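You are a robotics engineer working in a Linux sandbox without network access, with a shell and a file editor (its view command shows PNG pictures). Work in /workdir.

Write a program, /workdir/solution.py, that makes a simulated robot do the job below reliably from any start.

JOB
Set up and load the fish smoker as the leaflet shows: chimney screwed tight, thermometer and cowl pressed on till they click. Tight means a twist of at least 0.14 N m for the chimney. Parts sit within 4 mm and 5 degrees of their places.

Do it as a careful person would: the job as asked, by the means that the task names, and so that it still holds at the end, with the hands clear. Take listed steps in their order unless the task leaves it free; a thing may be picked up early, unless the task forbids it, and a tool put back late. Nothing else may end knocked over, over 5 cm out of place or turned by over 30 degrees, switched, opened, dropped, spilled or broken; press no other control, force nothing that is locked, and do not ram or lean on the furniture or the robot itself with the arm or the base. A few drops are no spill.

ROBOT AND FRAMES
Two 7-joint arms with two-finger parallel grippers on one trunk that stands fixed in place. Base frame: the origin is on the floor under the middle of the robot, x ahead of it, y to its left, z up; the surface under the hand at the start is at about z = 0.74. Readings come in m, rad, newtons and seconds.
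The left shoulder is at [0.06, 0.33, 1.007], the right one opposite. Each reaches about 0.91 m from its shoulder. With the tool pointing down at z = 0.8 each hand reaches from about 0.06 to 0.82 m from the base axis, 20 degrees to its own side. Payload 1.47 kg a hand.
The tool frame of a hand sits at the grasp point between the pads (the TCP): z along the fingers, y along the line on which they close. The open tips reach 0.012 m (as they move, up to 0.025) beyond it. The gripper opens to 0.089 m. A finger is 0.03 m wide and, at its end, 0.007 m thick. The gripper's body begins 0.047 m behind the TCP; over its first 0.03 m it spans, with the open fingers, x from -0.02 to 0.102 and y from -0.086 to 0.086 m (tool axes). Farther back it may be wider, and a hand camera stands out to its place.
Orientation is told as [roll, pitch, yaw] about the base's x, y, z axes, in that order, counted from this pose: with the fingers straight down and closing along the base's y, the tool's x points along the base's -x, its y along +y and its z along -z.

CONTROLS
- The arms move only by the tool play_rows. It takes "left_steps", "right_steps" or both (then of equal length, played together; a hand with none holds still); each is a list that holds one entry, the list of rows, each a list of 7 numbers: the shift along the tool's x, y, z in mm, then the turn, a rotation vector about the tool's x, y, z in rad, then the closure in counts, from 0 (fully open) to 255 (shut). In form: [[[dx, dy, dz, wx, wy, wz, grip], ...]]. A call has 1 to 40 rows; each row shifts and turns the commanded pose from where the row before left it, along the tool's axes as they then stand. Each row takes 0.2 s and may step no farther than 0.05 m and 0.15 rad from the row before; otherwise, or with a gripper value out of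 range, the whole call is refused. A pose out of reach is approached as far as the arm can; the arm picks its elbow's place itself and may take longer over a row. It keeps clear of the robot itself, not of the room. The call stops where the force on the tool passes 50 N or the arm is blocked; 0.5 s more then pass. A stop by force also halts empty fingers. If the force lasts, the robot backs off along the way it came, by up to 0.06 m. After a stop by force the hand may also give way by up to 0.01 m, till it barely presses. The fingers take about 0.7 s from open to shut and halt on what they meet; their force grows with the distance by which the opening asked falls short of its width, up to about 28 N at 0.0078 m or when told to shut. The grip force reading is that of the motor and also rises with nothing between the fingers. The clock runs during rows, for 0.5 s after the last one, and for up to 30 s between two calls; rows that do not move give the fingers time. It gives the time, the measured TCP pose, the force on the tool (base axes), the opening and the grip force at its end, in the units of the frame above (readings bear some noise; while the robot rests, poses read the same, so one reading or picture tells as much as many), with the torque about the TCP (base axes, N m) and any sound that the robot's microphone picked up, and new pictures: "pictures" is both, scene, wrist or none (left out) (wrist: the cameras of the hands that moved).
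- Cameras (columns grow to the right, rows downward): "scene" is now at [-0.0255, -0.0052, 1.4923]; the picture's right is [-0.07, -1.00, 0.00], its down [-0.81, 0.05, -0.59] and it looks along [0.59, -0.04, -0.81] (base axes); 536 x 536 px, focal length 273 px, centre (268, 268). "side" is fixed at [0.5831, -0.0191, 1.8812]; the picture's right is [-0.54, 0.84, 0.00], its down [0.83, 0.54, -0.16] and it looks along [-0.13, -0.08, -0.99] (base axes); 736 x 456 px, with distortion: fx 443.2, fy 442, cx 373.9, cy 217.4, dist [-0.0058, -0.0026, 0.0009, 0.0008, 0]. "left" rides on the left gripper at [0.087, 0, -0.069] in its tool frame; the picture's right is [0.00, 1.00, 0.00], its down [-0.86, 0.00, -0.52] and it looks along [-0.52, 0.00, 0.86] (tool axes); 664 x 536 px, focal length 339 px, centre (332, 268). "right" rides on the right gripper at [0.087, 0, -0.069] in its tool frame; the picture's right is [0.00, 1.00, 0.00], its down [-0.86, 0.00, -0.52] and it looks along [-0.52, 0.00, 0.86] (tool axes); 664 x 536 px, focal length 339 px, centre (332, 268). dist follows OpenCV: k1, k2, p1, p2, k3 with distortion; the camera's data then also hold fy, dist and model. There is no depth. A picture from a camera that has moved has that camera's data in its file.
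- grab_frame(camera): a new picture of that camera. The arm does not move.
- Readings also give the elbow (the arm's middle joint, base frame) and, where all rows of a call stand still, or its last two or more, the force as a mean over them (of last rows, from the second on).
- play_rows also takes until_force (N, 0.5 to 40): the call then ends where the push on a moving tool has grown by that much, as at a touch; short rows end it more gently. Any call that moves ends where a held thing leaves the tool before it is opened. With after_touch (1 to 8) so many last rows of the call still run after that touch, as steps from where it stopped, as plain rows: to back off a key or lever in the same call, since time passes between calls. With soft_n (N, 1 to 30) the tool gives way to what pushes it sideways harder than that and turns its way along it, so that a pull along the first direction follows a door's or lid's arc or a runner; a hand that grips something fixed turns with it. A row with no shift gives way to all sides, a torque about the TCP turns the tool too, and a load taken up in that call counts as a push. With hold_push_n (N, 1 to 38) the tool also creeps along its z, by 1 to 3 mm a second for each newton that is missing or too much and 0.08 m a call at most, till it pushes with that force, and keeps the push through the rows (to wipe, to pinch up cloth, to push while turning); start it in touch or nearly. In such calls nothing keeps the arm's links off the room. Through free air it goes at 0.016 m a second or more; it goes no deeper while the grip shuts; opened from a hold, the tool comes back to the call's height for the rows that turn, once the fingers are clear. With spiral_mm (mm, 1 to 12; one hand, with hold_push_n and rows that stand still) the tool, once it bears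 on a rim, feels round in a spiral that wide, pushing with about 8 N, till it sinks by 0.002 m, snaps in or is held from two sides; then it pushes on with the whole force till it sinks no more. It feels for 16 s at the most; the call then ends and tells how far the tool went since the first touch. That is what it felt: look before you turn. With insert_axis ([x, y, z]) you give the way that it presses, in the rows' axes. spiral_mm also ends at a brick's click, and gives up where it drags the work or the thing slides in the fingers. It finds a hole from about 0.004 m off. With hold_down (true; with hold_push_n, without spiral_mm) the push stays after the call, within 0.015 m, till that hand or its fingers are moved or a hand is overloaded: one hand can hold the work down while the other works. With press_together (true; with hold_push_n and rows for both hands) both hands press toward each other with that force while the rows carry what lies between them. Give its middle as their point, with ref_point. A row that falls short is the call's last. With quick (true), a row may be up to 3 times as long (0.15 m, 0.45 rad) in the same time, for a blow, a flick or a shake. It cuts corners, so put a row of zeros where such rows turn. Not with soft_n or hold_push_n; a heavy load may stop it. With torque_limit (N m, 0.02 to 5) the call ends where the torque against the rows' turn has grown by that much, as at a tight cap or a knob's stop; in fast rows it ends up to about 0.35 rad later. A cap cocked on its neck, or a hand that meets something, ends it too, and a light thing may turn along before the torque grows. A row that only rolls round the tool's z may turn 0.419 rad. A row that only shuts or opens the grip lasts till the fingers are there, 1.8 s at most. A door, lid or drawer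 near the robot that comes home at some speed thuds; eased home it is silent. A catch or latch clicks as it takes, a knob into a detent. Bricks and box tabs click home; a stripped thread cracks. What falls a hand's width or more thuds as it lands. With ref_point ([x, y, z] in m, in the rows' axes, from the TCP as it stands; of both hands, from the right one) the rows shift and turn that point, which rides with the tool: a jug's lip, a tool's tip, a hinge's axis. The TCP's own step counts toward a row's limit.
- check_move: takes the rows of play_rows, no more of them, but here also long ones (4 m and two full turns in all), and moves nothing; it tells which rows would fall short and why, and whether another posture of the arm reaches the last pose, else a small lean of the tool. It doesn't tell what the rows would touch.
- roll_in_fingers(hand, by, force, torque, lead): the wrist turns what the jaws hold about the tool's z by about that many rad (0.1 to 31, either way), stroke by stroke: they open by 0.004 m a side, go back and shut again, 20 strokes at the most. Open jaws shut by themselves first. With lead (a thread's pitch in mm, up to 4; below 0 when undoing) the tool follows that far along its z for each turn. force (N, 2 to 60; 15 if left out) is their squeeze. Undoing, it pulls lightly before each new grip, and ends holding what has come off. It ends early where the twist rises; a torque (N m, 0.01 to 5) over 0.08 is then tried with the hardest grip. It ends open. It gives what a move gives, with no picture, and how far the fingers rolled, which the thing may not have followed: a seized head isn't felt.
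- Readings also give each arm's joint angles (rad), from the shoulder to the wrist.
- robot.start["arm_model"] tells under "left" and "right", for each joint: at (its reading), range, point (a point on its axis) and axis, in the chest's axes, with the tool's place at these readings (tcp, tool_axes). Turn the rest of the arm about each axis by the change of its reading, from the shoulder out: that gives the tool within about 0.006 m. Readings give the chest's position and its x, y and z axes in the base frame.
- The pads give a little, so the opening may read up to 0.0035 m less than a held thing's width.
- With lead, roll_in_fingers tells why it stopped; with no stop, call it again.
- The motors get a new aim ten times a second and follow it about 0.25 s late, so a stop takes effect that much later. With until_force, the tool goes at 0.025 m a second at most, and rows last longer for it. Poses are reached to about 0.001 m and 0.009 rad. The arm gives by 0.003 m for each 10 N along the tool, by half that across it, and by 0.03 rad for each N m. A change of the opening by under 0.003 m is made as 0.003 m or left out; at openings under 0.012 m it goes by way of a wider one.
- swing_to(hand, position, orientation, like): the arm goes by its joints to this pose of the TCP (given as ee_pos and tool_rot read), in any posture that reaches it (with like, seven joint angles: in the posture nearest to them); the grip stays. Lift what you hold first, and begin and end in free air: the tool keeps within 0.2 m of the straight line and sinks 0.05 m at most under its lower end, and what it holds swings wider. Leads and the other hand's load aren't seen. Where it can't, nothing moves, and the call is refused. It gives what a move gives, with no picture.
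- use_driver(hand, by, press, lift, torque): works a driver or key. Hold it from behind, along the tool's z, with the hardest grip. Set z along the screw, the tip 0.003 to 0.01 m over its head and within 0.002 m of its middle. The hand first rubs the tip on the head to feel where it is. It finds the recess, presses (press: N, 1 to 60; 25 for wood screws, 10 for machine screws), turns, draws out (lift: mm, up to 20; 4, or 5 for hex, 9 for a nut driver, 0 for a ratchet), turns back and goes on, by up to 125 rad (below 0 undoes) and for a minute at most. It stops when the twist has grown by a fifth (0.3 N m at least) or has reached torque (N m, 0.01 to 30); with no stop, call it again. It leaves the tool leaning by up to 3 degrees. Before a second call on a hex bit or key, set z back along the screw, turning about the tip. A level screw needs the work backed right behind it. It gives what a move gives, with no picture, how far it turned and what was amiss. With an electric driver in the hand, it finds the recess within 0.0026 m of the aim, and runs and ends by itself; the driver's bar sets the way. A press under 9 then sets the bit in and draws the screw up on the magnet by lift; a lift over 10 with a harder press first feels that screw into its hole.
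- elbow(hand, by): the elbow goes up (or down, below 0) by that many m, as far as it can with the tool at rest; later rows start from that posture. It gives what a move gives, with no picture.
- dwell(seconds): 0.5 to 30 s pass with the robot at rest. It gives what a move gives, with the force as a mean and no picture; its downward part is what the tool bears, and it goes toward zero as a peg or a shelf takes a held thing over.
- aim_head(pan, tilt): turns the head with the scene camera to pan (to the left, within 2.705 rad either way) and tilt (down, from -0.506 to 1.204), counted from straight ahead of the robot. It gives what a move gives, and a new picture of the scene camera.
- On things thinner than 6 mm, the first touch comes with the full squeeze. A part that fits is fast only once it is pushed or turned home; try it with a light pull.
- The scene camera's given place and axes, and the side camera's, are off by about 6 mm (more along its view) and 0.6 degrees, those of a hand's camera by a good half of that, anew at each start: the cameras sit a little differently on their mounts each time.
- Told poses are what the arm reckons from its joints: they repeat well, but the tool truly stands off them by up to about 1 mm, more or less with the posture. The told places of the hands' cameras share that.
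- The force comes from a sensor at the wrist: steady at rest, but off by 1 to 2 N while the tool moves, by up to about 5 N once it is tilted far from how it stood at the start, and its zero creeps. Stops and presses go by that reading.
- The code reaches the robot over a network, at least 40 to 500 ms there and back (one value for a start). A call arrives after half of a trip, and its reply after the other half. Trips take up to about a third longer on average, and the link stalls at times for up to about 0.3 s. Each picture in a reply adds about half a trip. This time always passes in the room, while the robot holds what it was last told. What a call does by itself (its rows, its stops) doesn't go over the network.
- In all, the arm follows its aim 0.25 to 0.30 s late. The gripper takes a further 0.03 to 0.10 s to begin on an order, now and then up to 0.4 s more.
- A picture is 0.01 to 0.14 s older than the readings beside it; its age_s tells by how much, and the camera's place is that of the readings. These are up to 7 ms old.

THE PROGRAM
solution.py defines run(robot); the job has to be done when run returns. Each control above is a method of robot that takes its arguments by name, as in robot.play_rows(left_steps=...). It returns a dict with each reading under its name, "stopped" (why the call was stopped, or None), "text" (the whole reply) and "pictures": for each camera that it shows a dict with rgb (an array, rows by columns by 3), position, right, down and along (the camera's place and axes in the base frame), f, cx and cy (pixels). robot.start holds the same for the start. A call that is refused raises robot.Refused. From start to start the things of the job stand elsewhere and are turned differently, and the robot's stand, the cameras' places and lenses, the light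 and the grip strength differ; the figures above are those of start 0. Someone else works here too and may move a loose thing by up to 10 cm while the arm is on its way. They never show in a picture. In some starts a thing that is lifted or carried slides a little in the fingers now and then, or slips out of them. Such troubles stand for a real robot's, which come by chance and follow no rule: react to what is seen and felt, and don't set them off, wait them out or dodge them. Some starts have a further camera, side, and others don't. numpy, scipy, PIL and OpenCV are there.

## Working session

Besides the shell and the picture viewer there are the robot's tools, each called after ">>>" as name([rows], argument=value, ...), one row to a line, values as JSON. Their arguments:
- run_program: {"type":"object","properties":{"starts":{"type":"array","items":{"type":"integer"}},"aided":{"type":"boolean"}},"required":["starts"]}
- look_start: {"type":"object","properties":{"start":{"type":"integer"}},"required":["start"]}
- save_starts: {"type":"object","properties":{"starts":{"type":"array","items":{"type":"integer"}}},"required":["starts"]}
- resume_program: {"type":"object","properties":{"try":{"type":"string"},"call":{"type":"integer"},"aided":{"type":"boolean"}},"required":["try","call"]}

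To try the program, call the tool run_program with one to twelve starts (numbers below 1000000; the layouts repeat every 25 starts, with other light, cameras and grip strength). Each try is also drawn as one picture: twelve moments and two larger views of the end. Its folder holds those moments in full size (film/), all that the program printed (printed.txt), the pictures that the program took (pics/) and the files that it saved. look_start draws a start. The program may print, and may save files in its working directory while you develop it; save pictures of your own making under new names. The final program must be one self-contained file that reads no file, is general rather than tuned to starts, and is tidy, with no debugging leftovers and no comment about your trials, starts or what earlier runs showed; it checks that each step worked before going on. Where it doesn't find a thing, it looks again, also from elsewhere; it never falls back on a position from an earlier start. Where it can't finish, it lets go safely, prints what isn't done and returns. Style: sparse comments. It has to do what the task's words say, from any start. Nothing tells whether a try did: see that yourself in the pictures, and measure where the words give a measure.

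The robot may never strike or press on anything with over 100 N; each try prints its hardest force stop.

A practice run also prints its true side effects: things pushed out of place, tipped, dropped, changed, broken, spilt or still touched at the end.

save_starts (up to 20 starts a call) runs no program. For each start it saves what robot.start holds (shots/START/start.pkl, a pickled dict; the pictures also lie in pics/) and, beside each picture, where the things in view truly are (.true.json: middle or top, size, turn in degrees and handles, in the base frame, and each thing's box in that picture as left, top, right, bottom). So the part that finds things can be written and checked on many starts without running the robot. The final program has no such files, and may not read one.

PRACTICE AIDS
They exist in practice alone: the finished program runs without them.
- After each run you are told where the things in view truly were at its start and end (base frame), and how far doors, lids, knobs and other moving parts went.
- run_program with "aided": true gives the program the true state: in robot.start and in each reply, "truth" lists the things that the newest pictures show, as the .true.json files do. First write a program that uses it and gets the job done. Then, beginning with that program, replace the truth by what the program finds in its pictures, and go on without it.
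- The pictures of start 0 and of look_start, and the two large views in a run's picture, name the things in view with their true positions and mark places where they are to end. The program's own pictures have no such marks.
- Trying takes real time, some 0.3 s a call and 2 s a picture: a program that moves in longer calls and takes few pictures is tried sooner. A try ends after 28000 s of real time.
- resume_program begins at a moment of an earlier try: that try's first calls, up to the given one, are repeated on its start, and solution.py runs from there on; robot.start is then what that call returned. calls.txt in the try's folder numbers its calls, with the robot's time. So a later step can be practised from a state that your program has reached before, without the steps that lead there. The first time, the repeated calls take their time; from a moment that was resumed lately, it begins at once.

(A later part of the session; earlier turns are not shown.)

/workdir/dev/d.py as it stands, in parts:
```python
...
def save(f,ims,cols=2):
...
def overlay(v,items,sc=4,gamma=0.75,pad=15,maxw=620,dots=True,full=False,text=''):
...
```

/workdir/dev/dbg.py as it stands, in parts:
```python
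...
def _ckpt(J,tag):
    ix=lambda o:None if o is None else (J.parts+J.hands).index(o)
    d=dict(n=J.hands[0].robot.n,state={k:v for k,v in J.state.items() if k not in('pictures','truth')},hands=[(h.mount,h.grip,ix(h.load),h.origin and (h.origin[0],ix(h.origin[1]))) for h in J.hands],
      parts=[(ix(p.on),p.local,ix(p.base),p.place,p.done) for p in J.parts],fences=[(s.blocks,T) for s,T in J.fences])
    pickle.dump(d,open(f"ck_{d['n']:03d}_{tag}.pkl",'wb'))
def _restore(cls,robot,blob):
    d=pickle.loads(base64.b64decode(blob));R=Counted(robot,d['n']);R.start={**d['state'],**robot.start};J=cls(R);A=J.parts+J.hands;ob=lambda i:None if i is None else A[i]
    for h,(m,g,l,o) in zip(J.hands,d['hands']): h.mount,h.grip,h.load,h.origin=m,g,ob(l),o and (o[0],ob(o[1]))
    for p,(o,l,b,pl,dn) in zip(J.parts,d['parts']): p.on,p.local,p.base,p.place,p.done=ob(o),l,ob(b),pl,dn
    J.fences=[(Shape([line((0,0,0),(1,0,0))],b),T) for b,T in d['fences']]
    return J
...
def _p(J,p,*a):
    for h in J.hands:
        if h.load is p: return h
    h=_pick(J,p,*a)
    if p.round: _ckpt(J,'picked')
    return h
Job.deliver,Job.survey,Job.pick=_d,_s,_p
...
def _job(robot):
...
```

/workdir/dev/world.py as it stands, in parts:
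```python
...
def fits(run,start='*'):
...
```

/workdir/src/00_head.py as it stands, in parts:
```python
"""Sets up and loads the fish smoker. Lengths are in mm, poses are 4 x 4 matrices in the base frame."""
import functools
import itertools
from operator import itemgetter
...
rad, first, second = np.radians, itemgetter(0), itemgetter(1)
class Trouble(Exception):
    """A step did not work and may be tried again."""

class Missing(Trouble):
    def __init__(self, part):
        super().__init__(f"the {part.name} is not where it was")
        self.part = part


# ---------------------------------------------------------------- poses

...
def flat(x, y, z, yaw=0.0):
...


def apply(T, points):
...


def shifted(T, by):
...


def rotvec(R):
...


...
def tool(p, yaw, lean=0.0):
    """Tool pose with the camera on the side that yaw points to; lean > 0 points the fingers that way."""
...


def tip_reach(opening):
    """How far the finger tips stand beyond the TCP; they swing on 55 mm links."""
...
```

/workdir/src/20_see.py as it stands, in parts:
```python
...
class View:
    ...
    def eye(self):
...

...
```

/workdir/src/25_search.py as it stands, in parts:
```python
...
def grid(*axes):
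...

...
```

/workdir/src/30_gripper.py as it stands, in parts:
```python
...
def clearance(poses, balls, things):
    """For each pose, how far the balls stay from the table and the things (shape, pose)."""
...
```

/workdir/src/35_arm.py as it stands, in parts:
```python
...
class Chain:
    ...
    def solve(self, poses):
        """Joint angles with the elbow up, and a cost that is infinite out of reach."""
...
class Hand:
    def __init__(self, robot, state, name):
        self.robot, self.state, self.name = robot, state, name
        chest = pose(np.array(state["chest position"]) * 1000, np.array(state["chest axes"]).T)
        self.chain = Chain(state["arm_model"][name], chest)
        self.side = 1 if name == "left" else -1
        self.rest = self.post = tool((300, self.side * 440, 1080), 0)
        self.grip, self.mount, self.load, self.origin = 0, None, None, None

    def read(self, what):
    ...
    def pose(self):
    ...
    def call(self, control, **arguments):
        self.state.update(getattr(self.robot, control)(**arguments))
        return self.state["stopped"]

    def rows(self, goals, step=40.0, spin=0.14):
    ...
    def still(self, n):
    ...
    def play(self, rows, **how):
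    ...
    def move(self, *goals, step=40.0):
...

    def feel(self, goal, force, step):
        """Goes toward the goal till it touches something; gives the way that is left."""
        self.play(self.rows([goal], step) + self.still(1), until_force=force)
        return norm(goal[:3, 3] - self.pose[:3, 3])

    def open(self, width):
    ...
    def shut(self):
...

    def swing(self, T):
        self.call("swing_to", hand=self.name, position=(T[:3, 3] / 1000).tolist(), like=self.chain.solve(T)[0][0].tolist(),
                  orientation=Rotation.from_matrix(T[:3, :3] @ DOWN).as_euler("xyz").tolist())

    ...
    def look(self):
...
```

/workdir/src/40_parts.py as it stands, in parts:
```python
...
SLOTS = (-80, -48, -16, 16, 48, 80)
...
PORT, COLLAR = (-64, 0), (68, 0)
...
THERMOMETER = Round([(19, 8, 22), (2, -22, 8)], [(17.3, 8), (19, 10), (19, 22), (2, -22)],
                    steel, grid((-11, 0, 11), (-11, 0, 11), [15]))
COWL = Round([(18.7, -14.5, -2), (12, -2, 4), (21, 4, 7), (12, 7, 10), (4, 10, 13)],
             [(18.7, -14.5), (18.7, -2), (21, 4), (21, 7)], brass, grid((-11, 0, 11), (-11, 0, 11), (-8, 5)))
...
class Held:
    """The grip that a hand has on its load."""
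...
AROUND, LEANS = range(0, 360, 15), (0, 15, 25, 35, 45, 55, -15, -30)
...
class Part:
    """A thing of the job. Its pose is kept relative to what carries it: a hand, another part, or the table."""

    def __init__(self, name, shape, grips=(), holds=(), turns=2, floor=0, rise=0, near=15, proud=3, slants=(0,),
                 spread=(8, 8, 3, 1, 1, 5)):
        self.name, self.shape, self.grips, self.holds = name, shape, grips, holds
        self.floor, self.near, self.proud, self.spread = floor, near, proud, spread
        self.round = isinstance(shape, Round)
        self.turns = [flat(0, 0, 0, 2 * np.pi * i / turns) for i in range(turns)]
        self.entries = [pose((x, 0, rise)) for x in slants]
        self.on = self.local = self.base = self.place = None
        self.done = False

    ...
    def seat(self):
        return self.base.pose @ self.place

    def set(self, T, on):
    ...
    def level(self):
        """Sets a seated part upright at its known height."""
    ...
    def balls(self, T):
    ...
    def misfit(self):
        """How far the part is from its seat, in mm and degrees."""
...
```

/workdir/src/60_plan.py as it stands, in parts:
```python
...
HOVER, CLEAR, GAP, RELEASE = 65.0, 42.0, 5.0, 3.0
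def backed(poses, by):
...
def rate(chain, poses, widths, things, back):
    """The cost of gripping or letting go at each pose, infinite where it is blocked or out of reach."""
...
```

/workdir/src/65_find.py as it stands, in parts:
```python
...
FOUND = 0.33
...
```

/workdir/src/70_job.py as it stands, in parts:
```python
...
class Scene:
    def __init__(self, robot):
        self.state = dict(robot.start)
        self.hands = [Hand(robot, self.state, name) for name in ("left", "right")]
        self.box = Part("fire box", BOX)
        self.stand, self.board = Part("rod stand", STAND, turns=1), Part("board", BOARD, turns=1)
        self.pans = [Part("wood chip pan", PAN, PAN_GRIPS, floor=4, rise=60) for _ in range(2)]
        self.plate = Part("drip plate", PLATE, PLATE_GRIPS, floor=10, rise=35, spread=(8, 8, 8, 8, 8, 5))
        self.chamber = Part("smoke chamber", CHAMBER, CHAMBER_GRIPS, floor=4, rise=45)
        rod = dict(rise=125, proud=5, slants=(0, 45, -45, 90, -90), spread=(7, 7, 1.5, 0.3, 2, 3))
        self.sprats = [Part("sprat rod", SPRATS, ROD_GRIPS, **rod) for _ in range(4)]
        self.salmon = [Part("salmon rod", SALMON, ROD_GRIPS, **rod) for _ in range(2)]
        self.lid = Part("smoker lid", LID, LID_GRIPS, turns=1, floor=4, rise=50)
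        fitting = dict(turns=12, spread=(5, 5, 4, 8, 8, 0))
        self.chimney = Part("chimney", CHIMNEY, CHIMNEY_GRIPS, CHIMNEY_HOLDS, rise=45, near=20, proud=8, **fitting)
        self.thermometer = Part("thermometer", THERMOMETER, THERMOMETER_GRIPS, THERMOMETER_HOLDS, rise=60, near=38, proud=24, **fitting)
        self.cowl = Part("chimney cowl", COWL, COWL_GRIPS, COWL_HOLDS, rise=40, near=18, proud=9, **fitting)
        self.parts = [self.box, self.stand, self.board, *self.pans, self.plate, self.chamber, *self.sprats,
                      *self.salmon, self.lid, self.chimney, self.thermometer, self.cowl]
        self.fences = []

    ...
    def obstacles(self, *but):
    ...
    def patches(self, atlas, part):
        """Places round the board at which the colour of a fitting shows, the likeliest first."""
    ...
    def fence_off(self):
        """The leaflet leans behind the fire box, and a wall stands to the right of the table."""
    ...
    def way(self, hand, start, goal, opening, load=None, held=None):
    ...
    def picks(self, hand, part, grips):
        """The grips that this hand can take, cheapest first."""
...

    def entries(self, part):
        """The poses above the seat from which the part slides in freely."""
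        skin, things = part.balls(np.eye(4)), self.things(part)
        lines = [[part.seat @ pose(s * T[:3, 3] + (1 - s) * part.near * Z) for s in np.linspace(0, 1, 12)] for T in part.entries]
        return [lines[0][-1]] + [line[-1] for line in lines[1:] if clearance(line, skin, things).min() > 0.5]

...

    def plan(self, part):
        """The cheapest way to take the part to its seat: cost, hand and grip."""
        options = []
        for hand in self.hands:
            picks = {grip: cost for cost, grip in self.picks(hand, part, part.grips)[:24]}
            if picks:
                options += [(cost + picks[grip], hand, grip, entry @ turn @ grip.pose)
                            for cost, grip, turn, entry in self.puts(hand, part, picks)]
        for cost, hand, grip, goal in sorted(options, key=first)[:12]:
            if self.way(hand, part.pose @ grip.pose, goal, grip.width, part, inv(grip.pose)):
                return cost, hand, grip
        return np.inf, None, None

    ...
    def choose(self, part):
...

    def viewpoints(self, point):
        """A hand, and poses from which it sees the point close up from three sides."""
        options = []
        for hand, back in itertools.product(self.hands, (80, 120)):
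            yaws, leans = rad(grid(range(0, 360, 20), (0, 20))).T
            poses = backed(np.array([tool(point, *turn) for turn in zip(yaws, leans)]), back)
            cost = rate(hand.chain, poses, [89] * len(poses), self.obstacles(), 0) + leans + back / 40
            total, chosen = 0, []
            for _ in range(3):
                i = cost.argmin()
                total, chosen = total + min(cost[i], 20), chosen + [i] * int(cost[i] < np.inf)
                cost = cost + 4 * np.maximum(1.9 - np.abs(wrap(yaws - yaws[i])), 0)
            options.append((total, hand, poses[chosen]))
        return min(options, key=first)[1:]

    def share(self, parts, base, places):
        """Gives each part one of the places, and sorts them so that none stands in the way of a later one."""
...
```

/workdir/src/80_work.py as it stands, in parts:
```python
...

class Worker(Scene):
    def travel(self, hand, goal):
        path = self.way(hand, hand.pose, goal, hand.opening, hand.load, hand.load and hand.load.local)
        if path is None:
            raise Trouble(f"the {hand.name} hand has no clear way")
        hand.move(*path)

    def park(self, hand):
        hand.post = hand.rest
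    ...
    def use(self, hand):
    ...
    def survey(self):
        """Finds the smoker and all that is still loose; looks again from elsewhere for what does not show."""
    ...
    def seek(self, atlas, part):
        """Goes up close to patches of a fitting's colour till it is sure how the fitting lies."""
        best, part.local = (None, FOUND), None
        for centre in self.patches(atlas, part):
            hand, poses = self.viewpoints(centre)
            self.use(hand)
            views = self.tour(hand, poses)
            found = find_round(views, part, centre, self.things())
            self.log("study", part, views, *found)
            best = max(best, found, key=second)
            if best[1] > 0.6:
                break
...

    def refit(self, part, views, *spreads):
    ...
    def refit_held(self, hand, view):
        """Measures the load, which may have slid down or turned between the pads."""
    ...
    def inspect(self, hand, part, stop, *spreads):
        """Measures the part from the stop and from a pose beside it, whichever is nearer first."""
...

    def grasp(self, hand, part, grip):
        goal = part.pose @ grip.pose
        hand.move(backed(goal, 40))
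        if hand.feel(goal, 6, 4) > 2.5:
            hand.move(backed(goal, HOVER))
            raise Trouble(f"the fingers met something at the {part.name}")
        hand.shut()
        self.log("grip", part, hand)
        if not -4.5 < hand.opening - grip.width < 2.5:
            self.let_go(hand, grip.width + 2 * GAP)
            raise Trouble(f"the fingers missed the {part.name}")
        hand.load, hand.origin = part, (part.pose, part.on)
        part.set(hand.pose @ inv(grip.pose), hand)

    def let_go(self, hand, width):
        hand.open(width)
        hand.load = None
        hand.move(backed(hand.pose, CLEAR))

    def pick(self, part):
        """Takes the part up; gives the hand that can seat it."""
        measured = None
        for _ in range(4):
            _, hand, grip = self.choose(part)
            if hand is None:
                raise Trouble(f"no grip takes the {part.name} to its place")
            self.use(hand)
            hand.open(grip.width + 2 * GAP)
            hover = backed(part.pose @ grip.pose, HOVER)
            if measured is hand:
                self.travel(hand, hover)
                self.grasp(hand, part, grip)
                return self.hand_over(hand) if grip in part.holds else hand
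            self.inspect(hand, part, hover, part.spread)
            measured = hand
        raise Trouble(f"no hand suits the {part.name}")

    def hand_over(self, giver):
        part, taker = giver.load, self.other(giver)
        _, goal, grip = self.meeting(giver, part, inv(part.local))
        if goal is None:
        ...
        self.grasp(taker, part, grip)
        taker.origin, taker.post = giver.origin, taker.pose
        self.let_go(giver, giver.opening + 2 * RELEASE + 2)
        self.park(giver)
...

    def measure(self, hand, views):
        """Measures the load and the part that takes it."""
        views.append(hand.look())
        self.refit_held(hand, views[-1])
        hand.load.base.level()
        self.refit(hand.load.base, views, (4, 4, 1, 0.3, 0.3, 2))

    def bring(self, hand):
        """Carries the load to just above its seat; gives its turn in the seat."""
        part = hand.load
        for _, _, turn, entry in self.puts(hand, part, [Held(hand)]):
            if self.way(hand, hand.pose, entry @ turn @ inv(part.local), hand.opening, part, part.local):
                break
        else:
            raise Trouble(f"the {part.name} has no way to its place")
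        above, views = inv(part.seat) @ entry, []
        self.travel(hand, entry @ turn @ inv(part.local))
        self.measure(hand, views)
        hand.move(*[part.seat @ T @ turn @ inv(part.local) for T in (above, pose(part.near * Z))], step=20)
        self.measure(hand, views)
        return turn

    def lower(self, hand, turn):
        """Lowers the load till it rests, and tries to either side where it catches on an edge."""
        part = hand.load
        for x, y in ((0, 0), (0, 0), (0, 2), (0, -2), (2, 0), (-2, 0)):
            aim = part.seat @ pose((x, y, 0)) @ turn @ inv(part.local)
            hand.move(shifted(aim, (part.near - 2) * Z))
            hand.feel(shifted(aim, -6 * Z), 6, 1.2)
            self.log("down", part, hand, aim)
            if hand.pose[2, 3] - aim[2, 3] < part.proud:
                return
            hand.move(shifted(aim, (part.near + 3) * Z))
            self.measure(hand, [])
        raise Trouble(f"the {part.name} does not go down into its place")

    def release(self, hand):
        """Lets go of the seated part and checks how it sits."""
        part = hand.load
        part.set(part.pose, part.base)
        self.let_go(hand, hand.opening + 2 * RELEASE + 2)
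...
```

>>> resume_program(try="018_start10", call=276)

```text
start 10: the program crashed; ended at 818 s after 79 calls; force stops 0; side effects: none; picture: runs/021_start10/film.png
truly, at the start (base frame, m): fire box middle [0.527, -0.091, 0.767], turned -101.0 degrees; drip plate middle [0.433, 0.294, 0.765], turned -105.0 degrees; smoke chamber middle [0.621, -0.407, 0.811], turned -90.0 degrees; wood chip pan middle [0.397, 0.123, 0.755], turned -90.0 degrees; wood chip pan middle [0.489, 0.142, 0.755], turned 90.0 degrees; sprat rod middle [0.604, 0.306, 0.81], turned -90.0 degrees; salmon rod middle [0.604, 0.142, 0.814], turned -90.0 degrees; sprat rod middle [0.604, 0.265, 0.81], turned -90.0 degrees; sprat rod middle [0.604, 0.224, 0.81], turned -90.0 degrees; salmon rod middle [0.604, 0.101, 0.814], turned -90.0 degrees; sprat rod middle [0.604, 0.183, 0.81], turned -90.0 degrees; smoker lid middle [0.449, -0.406, 0.764], turned -90.0 degrees; thermometer middle [0.376, -0.022, 0.778], turned -90.0 degrees; chimney middle [0.376, -0.09, 0.778], turned -90.0 degrees; chimney cowl middle [0.337, -0.193, 0.761], turned -143.0 degrees; fittings holder middle [0.376, -0.09, 0.763], turned -90.0 degrees
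truly, at the end (base frame, m): fire box middle [0.527, -0.091, 0.767], turned -101.0 degrees; smoke chamber middle [0.528, -0.09, 0.852], turned -101.0 degrees; sprat rod middle [0.514, -0.169, 0.86], turned -101.0 degrees; smoker lid middle [0.529, -0.09, 0.935], turned -101.0 degrees; thermometer middle [0.54, -0.027, 0.928], turned 166.0 degrees; chimney middle [0.516, -0.156, 0.95], turned 49.0 degrees; chimney cowl middle [0.516, -0.156, 0.981], turned -16.0 degrees; fittings holder middle [0.376, -0.091, 0.763], turned -90.0 degrees; fish smoker leaflet middle [0.842, -0.126, 0.873], turned -90.0 degrees; smoker tray middle [0.534, -0.406, 0.746], turned -90.0 degrees; rod stand middle [0.519, 0.204, 0.792], turned -90.0 degrees
741 [-1.1 -0.2 10.8] 0.5 yaw 1.123 F [ 0.9  0.2 -0.1] tz 0.01 open 37.6 stopped in row 13 (right hand): the force on the t [] 
feel26 322 747 [-1.8  0.2 -4.2] 0.4 yaw 1.135 F [-8.5 -3.3 22. ] tz 0.02 open 37.6  ['heard: snap'] snap
feel32 323 751 [-2.3  0.5 -7.7] 0.3 yaw 1.135 F [-10.9  -4.6  37.9] tz 0.13 open 37.2  [] 
758/329 11 fit thermometer [0.1 0.5 7.4 3.5 6.3 0. ] 0.53
758/329 misfit thermometer [2.4 7.5]
772/335 12 fit cowl [0.  0.1 0.6 1.3 2.5 0. ] 0.76
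782/340 grip cowl left 41.6 26.4 lean 6 [0.2 0.3 0.2] [ 0.7  0.7  0.6  1.7 -0.6  0.9 -0.8]
788/342 13 held cowl [ 0.9  0.3 -0.4 -2.1 -1.9 -2.2] 0.6
788/342 14 fit chimney [-1.6  0.4 -0.6  0.   0.2  0. ] 0.53
790/344 15 held cowl [-0.   0.  -0.  -0.2 -0.2 -0.4] 0.6
790/344 16 fit chimney [ 0.3 -0.4 -0.5 -0.9 -0.5 -0. ] 0.53
above 344 790 [-0.2 -1.2 17.5] 1.0 yaw -0.075 F [-0.2 -0.3 -0.2] tz 0.02 open 41.6  [] 
feel8 345 795 [-0.2 -0.   0.9] 0.9 yaw -0.075 F [-0.2  0.   1.6] tz 0.02 open 41.6 stopped in row 22 (left hand): the force on the to [] 
feel14 346 798 [-0.5  0.   0.9] 0.2 yaw -0.07 F [-0.2  0.7  2. ] tz 0.01 open 41.6 stopped in row 11 (left hand): the force on the to [] 
feel20 347 802 [-0.1 -0.1 -0.5] 0.5 yaw -0.069 F [-0.5  1.5  1.2] tz -0.03 open 41.6 stopped in row 15 (left hand): the force on the to ['heard: snap'] snap
feel26 348 806 [-0.3 -0.1 -0.8] 0.4 yaw -0.07 F [-6.1  7.8 21.8] tz 0.0 open 41.6  [] 
feel32 349 810 [ -3.2   0.  -18.1] 0.1 yaw -0.069 F [-1.8  5.9 23.4] tz -0.04 open 41.2  [] 
817/355 17 fit cowl [ 2.5  2.5  1.8 -0.1  0.1 -0. ] 0.3
Traceback (most recent call last):
  File "solution.py", line 1396, in run
    J.release(h);p.done=True
    ~~~~~~~~~^^^
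  File "solution.py", line 1275, in release
    self.inspect(hand, part, hand.pose, (2, 2, 1, 1, 1, 2), (5, 5, 10, 6, 6, 4))
    ~~~~~~~~~~~~^^^^^^^^^^^^^^^^^^^^^^^^^^^^^^^^^^^^^^^^^^^^^^^^^^^^^^^^^^^^^^^^
  File "solution.py", line 1164, in inspect
    self.refit(part, self.tour(hand, stops[::-1] if norm(hand.pose - stop) < 5 else stops), *spreads)
    ~~~~~~~~~~^^^^^^^^^^^^^^^^^^^^^^^^^^^^^^^^^^^^^^^^^^^^^^^^^^^^^^^^^^^^^^^^^^^^^^^^^^^^^^^^^^^^^^^
  File "solution.py", line 1141, in refit
    raise Trouble(f"the {part.name} is not where it was")
<run_path>.Trouble: the chimney cowl is not where it was
```

```bash
cd /workdir/runs/021_start10; sed -n 5,30p printed.txt | cut -c1-170
```

```text
590/282 down chimney [0.3 0.  6.4] [0.1 0.5 0. ] stopped in row 14 (right hand): the forc
touch 282 590 [0.1 0.1 6.4] 0.2 yaw -1.499 F [0.1 0.5 0. ] tz -0.01 open 27.6 stopped in row 14 (right hand): the force on the t [] 
roll 283 652 [-0.9  0.5  2.7] 0.6 yaw -2.369 F [ 0.5  0.8 -0.4] tz 0.01 open 42.0  ['fingers rolled: 16.581'] 
roll 284 676 [-0.9  1.2  2.1] 0.7 yaw -0.618 F [ 0.3  0.6 -0.6] tz 0.01 open 41.2 the twist at the wrist rose to the torque asked fo ['fingers rolled: 2.304'] 
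shut 285 678 [-0.9  1.1  2.2] 0.7 yaw -0.618 F [ 0.2  0.6 -0.5] tz 0.01 open 28.0  [] 
turn 286 679 [-0.8  1.   2.1] 0.8 yaw -0.651 F [ 0.3  0.4 -0.6] tz 0.27 open 28.0  [] 
turn 287 680 [-0.9  1.   2.1] 0.8 yaw -0.693 F [ 0.1  0.4 -0.5] tz 0.23 open 28.0  [] 
turn 288 682 [-0.9  1.   2.1] 0.8 yaw -0.73 F [ 0.6  0.1 -0.8] tz 0.19 open 28.0  [] 
turn 289 683 [-1.1  0.8  2.1] 0.6 yaw -0.775 F [ 0.2  0.4 -0.4] tz 0.15 open 28.0  [] 
turn 290 684 [-1.   0.8  2.1] 0.6 yaw -0.812 F [ 0.3  0.7 -0.5] tz 0.13 open 27.6  [] 
turn 291 685 [-1.   0.9  2.1] 0.6 yaw -0.856 F [ 0.5  0.8 -0.6] tz 0.11 open 27.6  [] 
turn 292 687 [-1.   0.8  2.1] 0.7 yaw -0.899 F [ 0.7  0.7 -0.7] tz 0.07 open 27.6  [] 
turn 293 688 [-1.   0.8  2.1] 0.7 yaw -0.938 F [ 0.2  1.1 -0.3] tz 0.01 open 27.2  [] 
turn 294 689 [-1.   0.9  2.1] 0.7 yaw -0.981 F [ 0.5  1.  -0.5] tz -0.01 open 26.8  [] 
turn 295 690 [-0.9  0.8  2.1] 0.7 yaw -1.016 F [ 0.2  0.8 -0.1] tz 0.16 open 26.8  [] 
turn 296 692 [-0.6  0.7  2.1] 0.8 yaw -1.048 F [-0.4 -0.1 -0.4] tz 0.31 open 26.8  [] 
turn 297 693 [-0.5  0.7  2. ] 0.5 yaw -1.088 F [-0.2  0.4 -0.6] tz 0.4 open 27.2  [] 
turn 298 694 [-0.3  0.2  2. ] 0.5 yaw -1.123 F [-0.6  0.2 -0.6] tz 0.37 open 27.2  [] 
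turn 299 696 [-0.5  0.7  2. ] 0.4 yaw -1.168 F [-2.1 -1.1 -0.1] tz 0.35 open 27.6  [] 
700/304 5 fit chimney [ 0.8 -1.  -1.8 -0.3 -0.3 -0. ] 0.53
700/304 misfit chimney [1.6 0.1]
712/309 6 fit thermometer [ 1.7  0.2 -2.   0.6 -0.8  0. ] 0.57
722/314 grip thermometer right 37.6 27.3 lean 2 [ 0.6  0.6 -0.7] [ 0.5  0.2  0.3  2.3 -0.   0.6 -2.1]
727/316 7 held thermometer [-1.   0.7  1.4  0.7 -0.6  0. ] 0.45
727/316 8 fit lid [ 0.2  0.9 -1.1 -0.1 -0.4 -0.3] 0.63
729/318 9 held thermometer [ 0.2 -0.7  0.5 -2.  -1.2 -0.5] 0.6
```

```bash
cd /workdir && sed -n 31,37p runs/021_start10/printed.txt | cut -c1-120 && python - <<'E'
f='/workdir/src/00_head.py';s=open(f).read()
a=s.index('class Missing');b=s.index('# ---------------------------------------------------------------- poses')
s=s[:a]+s[b:]
s=s.replace("import functools\n","import contextlib\nimport functools\n")
open(f,'w').write(s)

f='/workdir/src/35_arm.py';s=open(f).read()
s=s.replace("self.grip, self.mount, self.load, self.origin = 0, None, None, None","self.grip, self.mount, self.sounds = 0, None, \"\"\n        self.load = self.origin = self.width = None")
s=s.replace('''        self.state.update(getattr(self.robot, control)(**arguments))
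        return self.state["stopped"]
''','''        try:
            reply = getattr(self.robot, control)(**arguments)
        except self.robot.Refused as refusal:
            raise Trouble(f"{control} was refused: {refusal}") from refusal
        self.state.update(reply)
        self.sounds += str(reply.get("heard", ""))
        return reply["stopped"]
''')
s=s.replace('''    def feel(self, goal, force, step):''','''    def feel(self, goal, force, step, **how):''').replace("until_force=force)","until_force=force, **how)")
s=s.replace('''    def swing(self, T):''','''    def holds(self):
        return self.opening > max(self.width - 3, 1.5)

    def swing(self, T):''')
open(f,'w').write(s)

f='/workdir/src/40_parts.py';s=open(f).read()
s=s.replace('''        return self.base.pose @ self.place
''','''        return self.place if self.base is None else self.base.pose @ self.place

    @contextlib.contextmanager
    def bound_for(self, T):
        """Lets a free place stand in for the seat."""
        kept, self.base, self.place = (self.base, self.place), None, T
        try:
            yield
        finally:
            self.base, self.place = kept

    def above(self, height, aside=0.0):
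        return shifted(self.seat @ pose(aside * X), height * Z)
''')
s=s.replace("        self.entries = [pose((x, 0, rise)) for x in slants]\n","")
s=s.replace("        self.floor, self.near, self.proud, self.spread = floor, near, proud, spread","        self.floor, self.rise, self.near, self.proud, self.slants, self.spread = floor, rise, near, proud, slants, spread")
s=s.replace('''    """A thing of the job. Its pose is kept relative to what carries it: a hand, another part, or the table."""
''','''    """A thing of the job. Its pose is kept relative to what carries it: a hand, another part, or the table.
    It waits `floor` above the table, enters its seat from `rise` above it (or from there and one of the `slants`
    aside), is measured last at `near`, and has gone in when it rests less than `proud` above it."""
''')
open(f,'w').write(s)

f='/workdir/src/70_job.py';s=open(f).read()
a=s.index('    def entries(self');b=s.index('    def plan(self')
s=s[:a]+'''    def slants(self, part):
        """The ways by which the part slides into its seat freely."""
        skin, things = part.balls(np.eye(4)), self.things(part)
        return [0] + [x for x in part.slants if clearance(
            [part.above(part.near + s * (part.rise - part.near), s * x) for s in np.linspace(0, 1, 12)], skin, things).min() > 0.5]

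    def puts(self, hand, part, grips):
        """The ways to seat the part with these grips: cost, grip, turn in the seat, and slant."""
        ways = list(itertools.product(grips, part.turns))
        poses = np.array([part.seat @ turn @ grip.pose for grip, turn in ways])
        cost = rate(hand.chain, poses, [grip.width + 2 * RELEASE for grip, _ in ways], self.obstacles(part), CLEAR)
        slants = self.slants(part)
        ways = [(c + 0.7 * bool(x), grip, turn, x) for c, (grip, turn) in zip(cost, ways) if np.isfinite(c) for x in slants]
        reach = hand.chain.solve([part.above(part.rise, x) @ turn @ grip.pose for _, grip, turn, x in ways])[1] if ways else []
        return sorted([(way[0] + c / 2, *way[1:]) for way, c in zip(ways, reach) if np.isfinite(c)], key=first)

'''+s[b:]
s=s.replace('''(cost + picks[grip], hand, grip, entry @ turn @ grip.pose)
                            for cost, grip, turn, entry in''','''(cost + picks[grip], hand, grip, part.above(part.rise, x) @ turn @ grip.pose)
                            for cost, grip, turn, x in''')
s=s.replace("slants=(0, 45, -45, 90, -90)","slants=(45, -45, 90, -90)")
s=s.replace('''    def viewpoints(self''','''    def stopover(self, part):
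        """A free place on the stand's tray by way of which the part can get to its seat."""
        stood, best = (part.pose, part.on), (np.inf, None)
        height = 4 - part.shape.bounds[0][2]
        for x, y, yaw in grid((90, 30, -30), (-115, -190), np.arange(4) * np.pi / 4):
            spot = self.stand.pose @ flat(x, y, height, yaw)
            if clearance(shifted(spot, 5 * Z), part.balls(np.eye(4)), self.things(part))[0] > 4.5:
                with part.bound_for(spot):
                    cost = self.plan(part)[0]
                if cost < best[0]:
                    part.set(spot, None)
                    best = min(best, (cost + self.plan(part)[0], spot), key=first)
                    part.set(*stood)
        return best[1]

    def viewpoints(self''')
open(f,'w').write(s)
f='/workdir/src/40_parts.py';s=open(f).read()
s=s.replace("slants=(0,),","slants=(),")
open(f,'w').write(s)

f='/workdir/src/80_work.py';s=open(f).read()
s=s.replace("        best, part.local = (None, FOUND), None\n        for centre in self.patches(atlas, part):","        known = [] if part.local is None else [part.pose[:3, 3]]\n        best, part.local = (None, FOUND), None\n        for centre in known + self.patches(atlas, part):")
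a=s.index('    def grasp(self');b=s.index('    def hand_over(self')
s=s[:a]+'''    def grasp(self, hand, part, grip):
        goal = part.pose @ grip.pose
        hand.move(backed(goal, 40))
        if hand.feel(goal, 6, 4) > 2.5:
            hand.move(backed(goal, HOVER))
            raise Trouble(f"the fingers met something at the {part.name}")
        hand.shut()
        self.log("grip", part, hand)
        if not max(grip.width - 4.5, 1.5) < hand.opening < grip.width + 2.5:
            hand.open(grip.width + 2 * GAP)
            hand.move(backed(goal, HOVER))
            raise Trouble(f"the fingers missed the {part.name}")
        hand.load, hand.origin, hand.width = part, (part.pose, part.on), hand.opening
        part.set(hand.pose @ inv(grip.pose), hand)

    def let_go(self, hand, on):
        part = hand.load
        if part.on is hand:
            part.set(part.pose, on)
        hand.open(hand.width + 2 * RELEASE + 2)
        hand.load = None
        hand.move(backed(hand.pose, CLEAR))

    def pick(self, part):
        """Takes the part up; gives the hand that can seat it, or None if there is none."""
        measured = None
        for _ in range(4):
            _, hand, grip = self.choose(part)
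            if hand is None:
                return None
            self.use(hand)
            hand.open(grip.width + 2 * GAP)
            hover = backed(part.pose @ grip.pose, HOVER)
            if measured is hand:
                self.travel(hand, hover)
                self.grasp(hand, part, grip)
                return self.hand_over(hand) if grip in part.holds else hand
            if part is self.lid and part.base:
                # The lid will hide the chamber from the hand that carries it.
                self.chamber.level()
                self.inspect(hand, self.chamber, backed(part.seat @ grip.pose, HOVER), SEATED)
            self.inspect(hand, part, hover, part.spread)
            measured = hand
        raise Trouble(f"no hand suits the {part.name}")

'''+s[b:]
s=s.replace("self.let_go(giver, giver.opening + 2 * RELEASE + 2)","self.let_go(giver, None)")
s=s.replace("taker.origin, taker.post = giver.origin, taker.pose","taker.origin, taker.post = (pose(giver.origin[0][:3, 3] + 10 * Z), None), taker.pose")
a=s.index('    def measure(self')
s=s[:a]+'''    def measure(self, hand, views):
        """Measures the load and the part that takes it."""
        part = hand.load
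        views.append(hand.look())
        self.refit_held(hand, views[-1])
        if part.base and part is not self.lid:
            part.base.level()
            self.refit(part.base, views, SEATED)

    def carry(self, hand):
        """Carries the load to the entry of its seat; gives its turn in the seat and the slant of the way in."""
        part = hand.load
        for _, _, turn, slant in self.puts(hand, part, [Held(hand)]):
            goal = part.above(part.rise, slant) @ turn @ inv(part.local)
            path = self.way(hand, hand.pose, goal, hand.opening, part, part.local)
            if path:
                hand.move(*path)
                return turn, slant
        raise Trouble(f"the {part.name} has no way to its place")

    def lower(self, hand):
        """Takes the load to its seat and down till it rests; tries to either side where it catches on an edge."""
        part, views = hand.load, []
        turn, slant = self.carry(hand)
        self.measure(hand, views)
        hand.move(*[T @ turn @ inv(part.local) for T in (part.above(part.rise, slant), part.above(part.near))], step=20)
        for x, y in ((0, 0), (0, 0), (0, 2), (0, -2), (2, 0), (-2, 0)):
            self.measure(hand, views)
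            aim, views = part.seat @ pose((x, y, 0)) @ turn @ inv(part.local), []
            hand.move(shifted(aim, (part.near - 2) * Z))
            hand.feel(shifted(aim, -6 * Z), 10 if part.round else 6, 1.2)
            self.log("down", part, hand, aim)
            if not hand.holds():
                raise Trouble(f"the {part.name} left the fingers")
            if hand.pose[2, 3] - aim[2, 3] < part.proud:
                return
            hand.move(shifted(aim, (part.near + 3) * Z))
        raise Trouble(f"the {part.name} does not go down into its place")

    def set_down(self, hand, T, on):
        part = hand.load
        with part.bound_for(T):
            turn, _ = self.carry(hand)
            hand.move(part.above(part.near + 5) @ turn @ inv(part.local), step=20)
            hand.feel(part.above(-20) @ turn @ inv(part.local), 6, 1.5)
        self.let_go(hand, on)

    def empty(self, hand):
        """Stands the load where it came from, or failing that on whatever is below it."""
        hand.play(hand.still(4))
        if hand.holds():
            try:
                return self.set_down(hand, *hand.origin)
            except Trouble:
                if hand.load and hand.holds():
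                    hand.feel(shifted(hand.pose, -350 * Z), 6, 4)
        if hand.load:
            self.let_go(hand, None)
'''
s=s.replace("class Worker(Scene):","SEATED = (4, 4, 1, 0.3, 0.3, 2)\n\n\nclass Worker(Scene):")
open(f,'w').write(s)
E
cat > src/90_run.py <<'E'


# ---------------------------------------------------------------- the job

TWIST = 0.21


class Job(Worker):
    def screw(self, hand):
        """Runs the chimney down its thread, then turns on in small steps till the wrist bears the twist."""
        part = hand.load
        part.set(part.pose, part.base)
        for _ in range(3):
            if hand.call("roll_in_fingers", hand=hand.name, by=30, force=20, torque=TWIST, lead=2):
                break
            self.log("roll", part, self.state["fingers rolled"], hand.pose[:3, 3])
        self.log("roll", part, self.state["fingers rolled"], hand.pose[:3, 3], self.state["stopped"])
        part.set(part.seat, part.base)
        idle = hand.read("wrist_torque")[2]
        hand.shut()
        for _ in range(45):
            hand.play([[0, 0, 0, 0, 0, 0.015, hand.grip]] + hand.still(2))
            self.log("twist", part, round(hand.read("wrist_torque")[2] - idle, 2))
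            if hand.read("wrist_torque")[2] - idle > TWIST - 0.02:
                return
        raise Trouble("the chimney does not come tight")

    def press(self, hand, part):
        """Presses on the fitting with the shut fingertips till it clicks."""
        top = apply(part.seat, Z * part.shape.bounds[1][2])
        poses = np.array([tool(top + Z * tip_reach(0), yaw) for yaw in rad(AROUND)])
        cost = rate(hand.chain, poses, [0] * len(poses), self.obstacles(part), CLEAR)
        goal = poses[np.argmin(cost + [0.3 * norm(rotvec(inv(T) @ hand.pose)) for T in poses])]
        hand.shut()
        self.travel(hand, backed(goal, part.proud + 12))
        for force in (30, 38):
            hand.feel(backed(goal, -22), force, 1.5, soft_n=3)
            self.log("down", part, hand, goal)
            if "snap" in hand.sounds or "click" in hand.sounds:
                part.set(part.seat, part.base)
                return hand.move(backed(goal, CLEAR))
        hand.move(backed(goal, CLEAR))
        raise Trouble(f"the {part.name} does not click")

    def check(self, hand, part):
        if part.round:
            hand.open(60)
        self.inspect(hand, part, hand.pose, (2, 2, 1, 1, 1, 2), (5, 5, 10, 6, 6, 4))
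        off, turned = part.misfit()
        self.log("misfit", part, part.misfit(), hand.sounds)
        if off > 4.5 or turned > 5:
            raise Trouble(f"the {part.name} sits {off:.1f} mm and {turned:.1f} degrees off")

    def fetch(self, part):
        """Takes the part up, by way of a stopover where no single grip gets it to its seat."""
        hand = self.pick(part)
        spot = None if hand else self.stopover(part)
        if spot is not None:
            with part.bound_for(spot):
                hand = self.pick(part)
            if hand:
                self.set_down(hand, spot, None)
                hand = self.pick(part)
        if hand is None:
            raise Trouble(f"no grip takes the {part.name} to its place")
        return hand

    def seat(self, part):
        hand = self.fetch(part)
        hand.sounds = ""
        self.lower(hand)
        if part is self.chimney:
            self.screw(hand)
        self.let_go(hand, part.base)
        if part in (self.thermometer, self.cowl):
            self.press(hand, part)
        self.check(hand, part)
        part.done = True

    def free_hands(self):
        for hand in self.hands:
            if hand.load:
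                with contextlib.suppress(Trouble):
                    self.empty(hand)

    def deliver(self, part):
        for attempt in range(5):
            try:
                if attempt:
                    self.survey()
                return self.seat(part)
            except Trouble as trouble:
                print(f"Trying again: {trouble}.")
                self.free_hands()
        raise Trouble(f"the {part.name} does not get into its place")

    def fit_in(self, parts, base, places):
        for part in self.share(parts, base, places):
            self.deliver(part)

    def assemble(self):
        self.survey()
        self.fence_off()
        self.fit_in(self.pans, self.box, [flat(x, 0, 9.5) for x in (31, -31)])
        self.fit_in([self.plate], self.box, [flat(0, 0, 38)])
        self.fit_in([self.chamber], self.box, [flat(0, 0, 45)])
        self.fit_in(self.sprats, self.chamber, [flat(SLOTS[i], 0, 103) for i in (0, 2, 3, 5)])
        self.fit_in(self.salmon, self.chamber, [flat(SLOTS[i], 0, 103) for i in (1, 4)])
        collar_left = self.chamber.pose[:2, 0] @ (0.3, 1) > 0
        self.fit_in([self.lid], self.chamber, [flat(0, 0, 130, np.pi * collar_left)])
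        self.survey()
        self.fit_in([self.chimney], self.lid, [flat(*COLLAR, 35)])
        self.fit_in([self.thermometer], self.lid, [flat(*PORT, 13)])
        self.fit_in([self.cowl], self.chimney, [flat(0, 0, 30.5)])

    def run(self):
        try:
            self.assemble()
        except Trouble as trouble:
            print(f"Giving up: {trouble}.")
            self.free_hands()
        for hand in self.hands[::-1]:
            with contextlib.suppress(Trouble):
                self.park(hand)
        left = [part.name for part in self.parts[3:] if not part.done]
        print("Not done: " + ", ".join(left) if left else "The smoker is set up and loaded.")


def run(robot):
    Job(robot).run()
E
python - <<'E'
f='/workdir/dev/dbg.py';s=open(f).read()
s=s.replace("h.origin and (h.origin[0],ix(h.origin[1])))","h.origin and (h.origin[0],ix(h.origin[1])),h.width)")
s=s.replace("for h,(m,g,l,o) in zip(J.hands,d['hands']): h.mount,h.grip,h.load,h.origin=m,g,ob(l),o and (o[0],ob(o[1]))","for h,(m,g,l,o,*w) in zip(J.hands,d['hands']): h.mount,h.grip,h.load,h.origin,h.width=m,g,ob(l),o and (o[0],ob(o[1])),(w or [27.6])[0]")
s=s.replace("    if p.round: _ckpt(J,'picked')\n","")
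s=s.replace("CK=None\n","def run(robot): _job(robot).run()\nCK=None\n")
open(f,'w').write(s)
E
CK=runs/018_start10/ck_276_picked.pkl ./mk.sh dev/dbg.py
```

```text
729/318 10 fit lid [ 0.  -0.1 -1.  -0.3 -0.4  0. ] 0.62
above 318 729 [ 0.2 -0.8 39.3] 2.4 yaw 1.118 F [ 0.5  0.5 -1. ] tz 0.01 open 37.6  [] 
feel8 319 736 [-0.2 -0.1 11.6] 1.1 yaw 1.123 F [0.9 0.2 0.3] tz 0.01 open 37.6 stopped in row 28 (right hand): the force
feel14 320 738 [-0.6  0.1 11.5] 0.4 yaw 1.123 F [ 0.7  0.7 -0.1] tz 0.01 open 37.6 stopped in row 9 (right hand): the fo
feel20 321 741 [-1.1 -0.2 10.8] 0.5 yaw 1.123 F [ 0.9  0.2 -0.1] tz 0.01 open 37.6 stopped in row 13 (right hand): the f
feel26 322 747 [-1.8  0.2 -4.2] 0.4 yaw 1.135 F [-8.5 -3.3 22. ] tz 0.02 open 37.6  ['heard: snap'] snap
feel32 323 751 [-2.3  0.5 -7.7] 0.3 yaw 1.135 F [-10.9  -4.6  37.9] tz 0.13 open 37.2  [] 
```

>>> resume_program(try="018_start10", call=276)

```text
start 10: the program ran to its end; ended at 1530 s after 346 calls; force stops 3, the hardest at 60 N; side effects: none; picture: runs/022_start10/film.png
truly, at the start (base frame, m): fire box middle [0.527, -0.091, 0.767], turned -101.0 degrees; drip plate middle [0.433, 0.294, 0.765], turned -105.0 degrees; smoke chamber middle [0.621, -0.407, 0.811], turned -90.0 degrees; wood chip pan middle [0.397, 0.123, 0.755], turned -90.0 degrees; wood chip pan middle [0.489, 0.142, 0.755], turned 90.0 degrees; sprat rod middle [0.604, 0.306, 0.81], turned -90.0 degrees; salmon rod middle [0.604, 0.142, 0.814], turned -90.0 degrees; sprat rod middle [0.604, 0.265, 0.81], turned -90.0 degrees; sprat rod middle [0.604, 0.224, 0.81], turned -90.0 degrees; salmon rod middle [0.604, 0.101, 0.814], turned -90.0 degrees; sprat rod middle [0.604, 0.183, 0.81],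 turned -90.0 degrees; smoker lid middle [0.449, -0.406, 0.764], turned -90.0 degrees; thermometer middle [0.376, -0.022, 0.778], turned -90.0 degrees; chimney middle [0.376, -0.09, 0.778], turned -90.0 degrees; chimney cowl middle [0.337, -0.193, 0.761], turned -143.0 degrees; fittings holder middle [0.376, -0.09, 0.763], turned -90.0 degrees
truly, at the end (base frame, m): fire box middle [0.527, -0.091, 0.767], turned -101.0 degrees; smoke chamber middle [0.527, -0.09, 0.852], turned -101.0 degrees; sprat rod middle [0.513, -0.169, 0.86], turned -101.0 degrees; smoker lid middle [0.528, -0.091, 0.935], turned -101.0 degrees; thermometer middle [0.539, -0.028, 0.928], turned 168.0 degrees; chimney middle [0.515, -0.158, 0.95], turned 50.0 degrees; chimney cowl middle [0.515, -0.158, 0.981], turned -36.0 degrees; smoker tray middle [0.534, -0.406, 0.746], turned -90.0 degrees
as no clear way.
818/358 locate lid (array([527.1, -91.2, 914.1]), 79) 0.4
818/358 locate rod (array([605.5, 204.8, 738.2]), -90) 0.42
818/358 locate board (array([378.1, -90.1, 737.8]), -90) 0.58
846/365 17 study cowl (array([535.9, -25.8, 952.3]), [0.12, -0.14, 0.98]) 0.19
904/387 18 study cowl (array([ 527.8, -305.3,  782. ]), [0.0, 0.77, 0.64]) -0.28
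926/393 19 study cowl (array([ 495.7, -309.4,  766.3]), [-0.08, -0.74, 0.66]) -0.05
Trying again: the right hand was held up: stopped in row 16 (right hand): the force on the tool passed its limit at 50 N (the readings are from after the stop); the commanded pose is now the measured one.
1007/429 locate lid (array([527.5, -91. , 914. ]), 79) 0.39
1007/429 locate rod (array([605. , 205.2, 738.4]), -90) 0.41
1007/429 locate board (array([377.8, -89.9, 738.3]), -90) 0.59
1070/452 20 study cowl (array([ 496.1, -302.2,  758. ]), [-0.34, -0.68, 0.65]) -0.07
1092/458 21 study cowl (array([ 545.9, -315.6,  773.8]), [-0.25, -0.69, 0.68]) -0.19
Trying again: the right hand was held up: stopped in row 14 (right hand): the force on the tool passed its limit at 60 N (the readings are from after the stop); the commanded pose is now the measured one.
1176/495 locate lid (array([528.5, -91. , 914.2]), 79) 0.4
1176/495 locate rod (array([605.5, 204.1, 738.1]), -90) 0.41
1176/495 locate board (array([377.7, -90.1, 737.8]), -90) 0.6
1242/518 22 study cowl (array([ 550.1, -308.7,  753.4]), [-0.57, -0.61, 0.55]) -0.19
1264/524 23 study cowl (array([ 501.6, -306.4,  762.9]), [-0.38, 0.51, -0.77]) -0.06
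Trying again: the right hand was held up: stopped in row 11 (right hand): the force on the tool passed its limit at 50 N (the readings are from after the stop); the commanded pose is now the measured one.
1341/557 locate lid (array([528. , -91.7, 914.1]), 79) 0.4
1341/557 locate rod (array([605.5, 204.5, 738.3]), -90) 0.43
1341/557 locate board (array([378.4, -90.1, 737.9]), -90) 0.59
1406/581 24 study cowl (array([ 545.6, -323. ,  772.3]), [-0.21, 0.49, -0.85]) -0.3
1427/587 25 study cowl (array([ 502.1, -310.4,  767.2]), [-0.41, -0.67, 0.62]) -0.05
1484/609 26 study cowl (array([ 450.1, -192.3,  774.9]), [0.12, 0.95, -0.29]) -0.09
1505/615 27 study cowl (array([ 453.7, -324.8,  778. ]), [-0.2, -0.72, 0.66]) -0.28
1523/621 28 study cowl (array([ 410.9, -315.7,  772.9]), [0.67, -0.51, 0.54]) -0.12
Trying again: the chimney cowl is nowhere to be seen.
Giving up: the chimney cowl does not get into its place.
Not done: chimney cowl
```

```bash
cd /workdir/runs/022_start10; head -n 50 printed.txt | cut -c1-150 | grep -v twist; grep twist printed.txt | awk '{printf "%s ",$4}'; echo; grep -B12 "passed its limit" texts.txt | grep -E "^---|right_ee|right_tool|right_force|right_joint" | cut -c1-120;  grep -A22 -E "^--- (34[0-9]) " texts.txt | grep -E "^---|heard|left_ee|left_force|stopped" | cut -c1-140 | tail -n 24
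```

```text
583/278 1 held chimney [ 0.3 -0.3 -0.8  0.3  0.2 -0. ] 0.47
583/278 2 fit lid [-1.4  1.4 -1.3 -0.2  0.3  0.8] 0.63
585/280 3 held chimney [-0.1  0.3  0.5  0.2 -0.2 -0.1] 0.45
585/280 4 fit lid [ 0.   0.  -1.4 -0.2  0.3  0. ] 0.65
590/282 down chimney [0.8 0.1 6.5] [ 0.2  0.5 -0.1] stopped in row 16 (right hand): the forc
652/283 roll chimney 16.581 [ 513.6 -155.9  992.8]
686/293 5 fit chimney [-0.5 -1.3  0.4 -0.2  0.4 -0. ] 0.52
686/293 misfit chimney [1.5 0.4] 
697/298 6 fit thermometer [ 2.   0.3 -2.5  0.7 -1.2 -0. ] 0.58
707/303 grip thermometer right 37.6 27.3 lean 1 [ 0.2  0.8 -0.2] [ 0.5  0.2  0.3  2.3 -0.1  0.6 -2.1]
712/305 7 held thermometer [-0.   0.8  1.9  1.2 -0.6 -0. ] 0.45
712/305 8 fit lid [ 0.8 -0.1 -1.1 -0.2 -0.4 -0.6] 0.63
714/307 9 held thermometer [-0.6 -0.9  0.9 -2.7 -0.2 -0.2] 0.59
714/307 10 fit lid [ 0.1  0.1 -1.2 -0.2 -0.3 -0. ] 0.63
722/309 down thermometer [ 0.5  0.7 10.3] [0.9 0.4 0. ] stopped in row 28 (right hand): the forc
737/314 down thermometer [0.6 0.8 1.5] [ 5.4  4.4 15.2] 
743/320 11 fit thermometer [ 1.6 -1.6 -1.5  0.5  1.1  0. ] 0.57
743/320 misfit thermometer [2.7 1.2] snap
757/326 12 fit cowl [ 0.6  0.3 -0.3  0.5  0.4  0. ] 0.74
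766/331 grip cowl left 41.6 26.6 lean 7 [-0.3 -0.5 -0.1] [ 0.6  0.8  0.6  1.6 -0.7  1.  -1. ]
772/333 13 held cowl [-0.6 -0.3 -0.1 -1.8  2.9 -0.1] 0.67
772/333 14 fit chimney [ 1.2  2.  -0.   0.4  0.3  0. ] 0.51
774/335 15 held cowl [-0.   0.   0.1  0.2  0.3  0.4] 0.61
774/335 16 fit chimney [ 0.2  0.2 -0.   0.3 -0.4  0. ] 0.52
780/337 down cowl [ 0.5 -0.5  0.1] [-3.5  2.9  8.3] 
Trying again: the left hand has no clear way.
818/358 locate lid (array([527.1, -91.2, 914.1]), 79) 0.4
818/358 locate rod (array([605.5, 204.8, 738.2]), -90) 0.42
818/358 locate board (array([378.1, -90.1, 737.8]), -90) 0.58
846/365 17 study cowl (array([535.9, -25.8, 952.3]), [0.12, -0.14, 0.98]) 0.19
904/387 18 study cowl (array([ 527.8, -305.3,  782. ]), [0.0, 0.77, 0.64]) -0.28
926/393 19 study cowl (array([ 495.7, -309.4,  766.3]), [-0.08, -0.74, 0.66]) -0.05
Trying again: the right hand was held up: stopped in row 16 (right hand): the force on the tool passed its limit at 50 N (the readings are from after 
1007/429 locate lid (array([527.5, -91. , 914. ]), 79) 0.39
1007/429 locate rod (array([605. , 205.2, 738.4]), -90) 0.41
1007/429 locate board (array([377.8, -89.9, 738.3]), -90) 0.59
1070/452 20 study cowl (array([ 496.1, -302.2,  758. ]), [-0.34, -0.68, 0.65]) -0.07
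1092/458 21 study cowl (array([ 545.9, -315.6,  773.8]), [-0.25, -0.69, 0.68]) -0.19
Trying again: the right hand was held up: stopped in row 14 (right hand): the force on the tool passed its limit at 60 N (the readings are from after 
1176/495 locate lid (array([528.5, -91. , 914.2]), 79) 0.4
1176/495 locate rod (array([605.5, 204.1, 738.1]), -90) 0.41
1176/495 locate board (array([377.7, -90.1, 737.8]), -90) 0.6
1242/518 22 study cowl (array([ 550.1, -308.7,  753.4]), [-0.57, -0.61, 0.55]) -0.19
1264/524 23 study cowl (array([ 501.6, -306.4,  762.9]), [-0.38, 0.51, -0.77]) -0.06
Trying again: the right hand was held up: stopped in row 11 (right hand): the force on the tool passed its limit at 50 N (the readings are from after 
1341/557 locate lid (array([528. , -91.7, 914.1]), 79) 0.4
1341/557 locate rod (array([605.5, 204.5, 738.3]), -90) 0.43
2.199 0.18 0.24 
right_tool_rot: [-0.007, 0.353, 3.136]
right_force: [-0.4, 0.8, 1.4]
right_joint angles: [-0.145, -0.538, 0.553, 2.709, 0.269, 0.579, 0.19]
right_tool_rot: [-0.033, 0.389, -2.782]
right_force: [-0.6, 0.4, 2.3]
right_joint angles: [-0.014, -0.429, 0.339, 2.697, 0.401, 0.492, -0.363]
right_force: [-1.1, 3.4, 4.1]
right_joint angles: [-0.637, -0.344, 0.871, 2.299, 0.07, 0.969, 1.225]
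--- 340 play_rows {'pictures': 'none'}
left_ee_pos: [0.5052, -0.1499, 1.0409]
left_force: [0.5, -0.2, 0.1]
--- 341 play_rows {'pictures': 'none'}
left_ee_pos: [0.5052, -0.1498, 1.0408]
left_force: [0.3, -0.3, 0.1]
--- 342 play_rows {'pictures': 'none'}
left_ee_pos: [0.298, 0.439, 1.0812]
left_force: [0.1, 0.0, 0.2]
--- 343 play_rows {'pictures': 'none'}
left_ee_pos: [0.3006, 0.4402, 1.0799]
left_force: [0.1, -0.1, 0.3]
--- 344 play_rows {'pictures': 'none'}
left_ee_pos: [0.3005, 0.4403, 1.08]
left_force: [0.1, -0.3, 0.1]
--- 345 play_rows {'pictures': 'none'}
left_ee_pos: [0.5, 0.2804, 1.1509]
left_force: [0.3, -0.5, 0.0]
--- 347 play_rows {'pictures': 'none'}
left_ee_pos: [0.4986, 0.0206, 1.1493]
left_force: [0.2, -0.1, 0.4]
--- 349 play_rows {'pictures': 'none'}
left_ee_pos: [0.4302, 0.0207, 1.0502]
left_force: [0.2, -0.2, 0.3]
```

```bash
cd /workdir/dev && cat > t8.py <<'E'
from world import *
F=fits(18);G=fits(22)
ims=[]
for f,T in ((F[68],flat(376,-22,778)),):
    for v in f['views']: ims.append(overlay(v,[(THERMOMETER,f['T'])],sc=4,maxw=380,dots=True))
    ims.append(overlay(v,[(THERMOMETER,f['T'])],sc=4,maxw=380,dots=False))
for k in (6,7,9,11):
    f=G[k];ims.append(overlay(f['views'][-1],[(THERMOMETER,f['T'])],sc=4,maxw=380))
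for k in (12,13):
    f=G[k];ims+=[overlay(f['views'][-1],[(COWL,f['T'])],sc=4,maxw=380,dots=d) for d in (True,False)]
save('/tmp/a.png',ims,4)
E
python t8.py; cd ../runs/022_start10; grep -B22 "passed its limit" texts.txt | grep -E "^---|right_ee|right_tool" | cut -c1-120
```

```text
right_ee_pos: [0.4213, -0.2031, 0.9298]
right_tool_rot: [-0.007, 0.353, 3.136]
right_ee_pos: [0.4414, -0.2045, 0.9267]
right_tool_rot: [-0.033, 0.389, -2.782]
right_ee_pos: [0.4745, -0.2433, 0.9684]
right_tool_rot: [-0.033, 0.223, 2.093]
```

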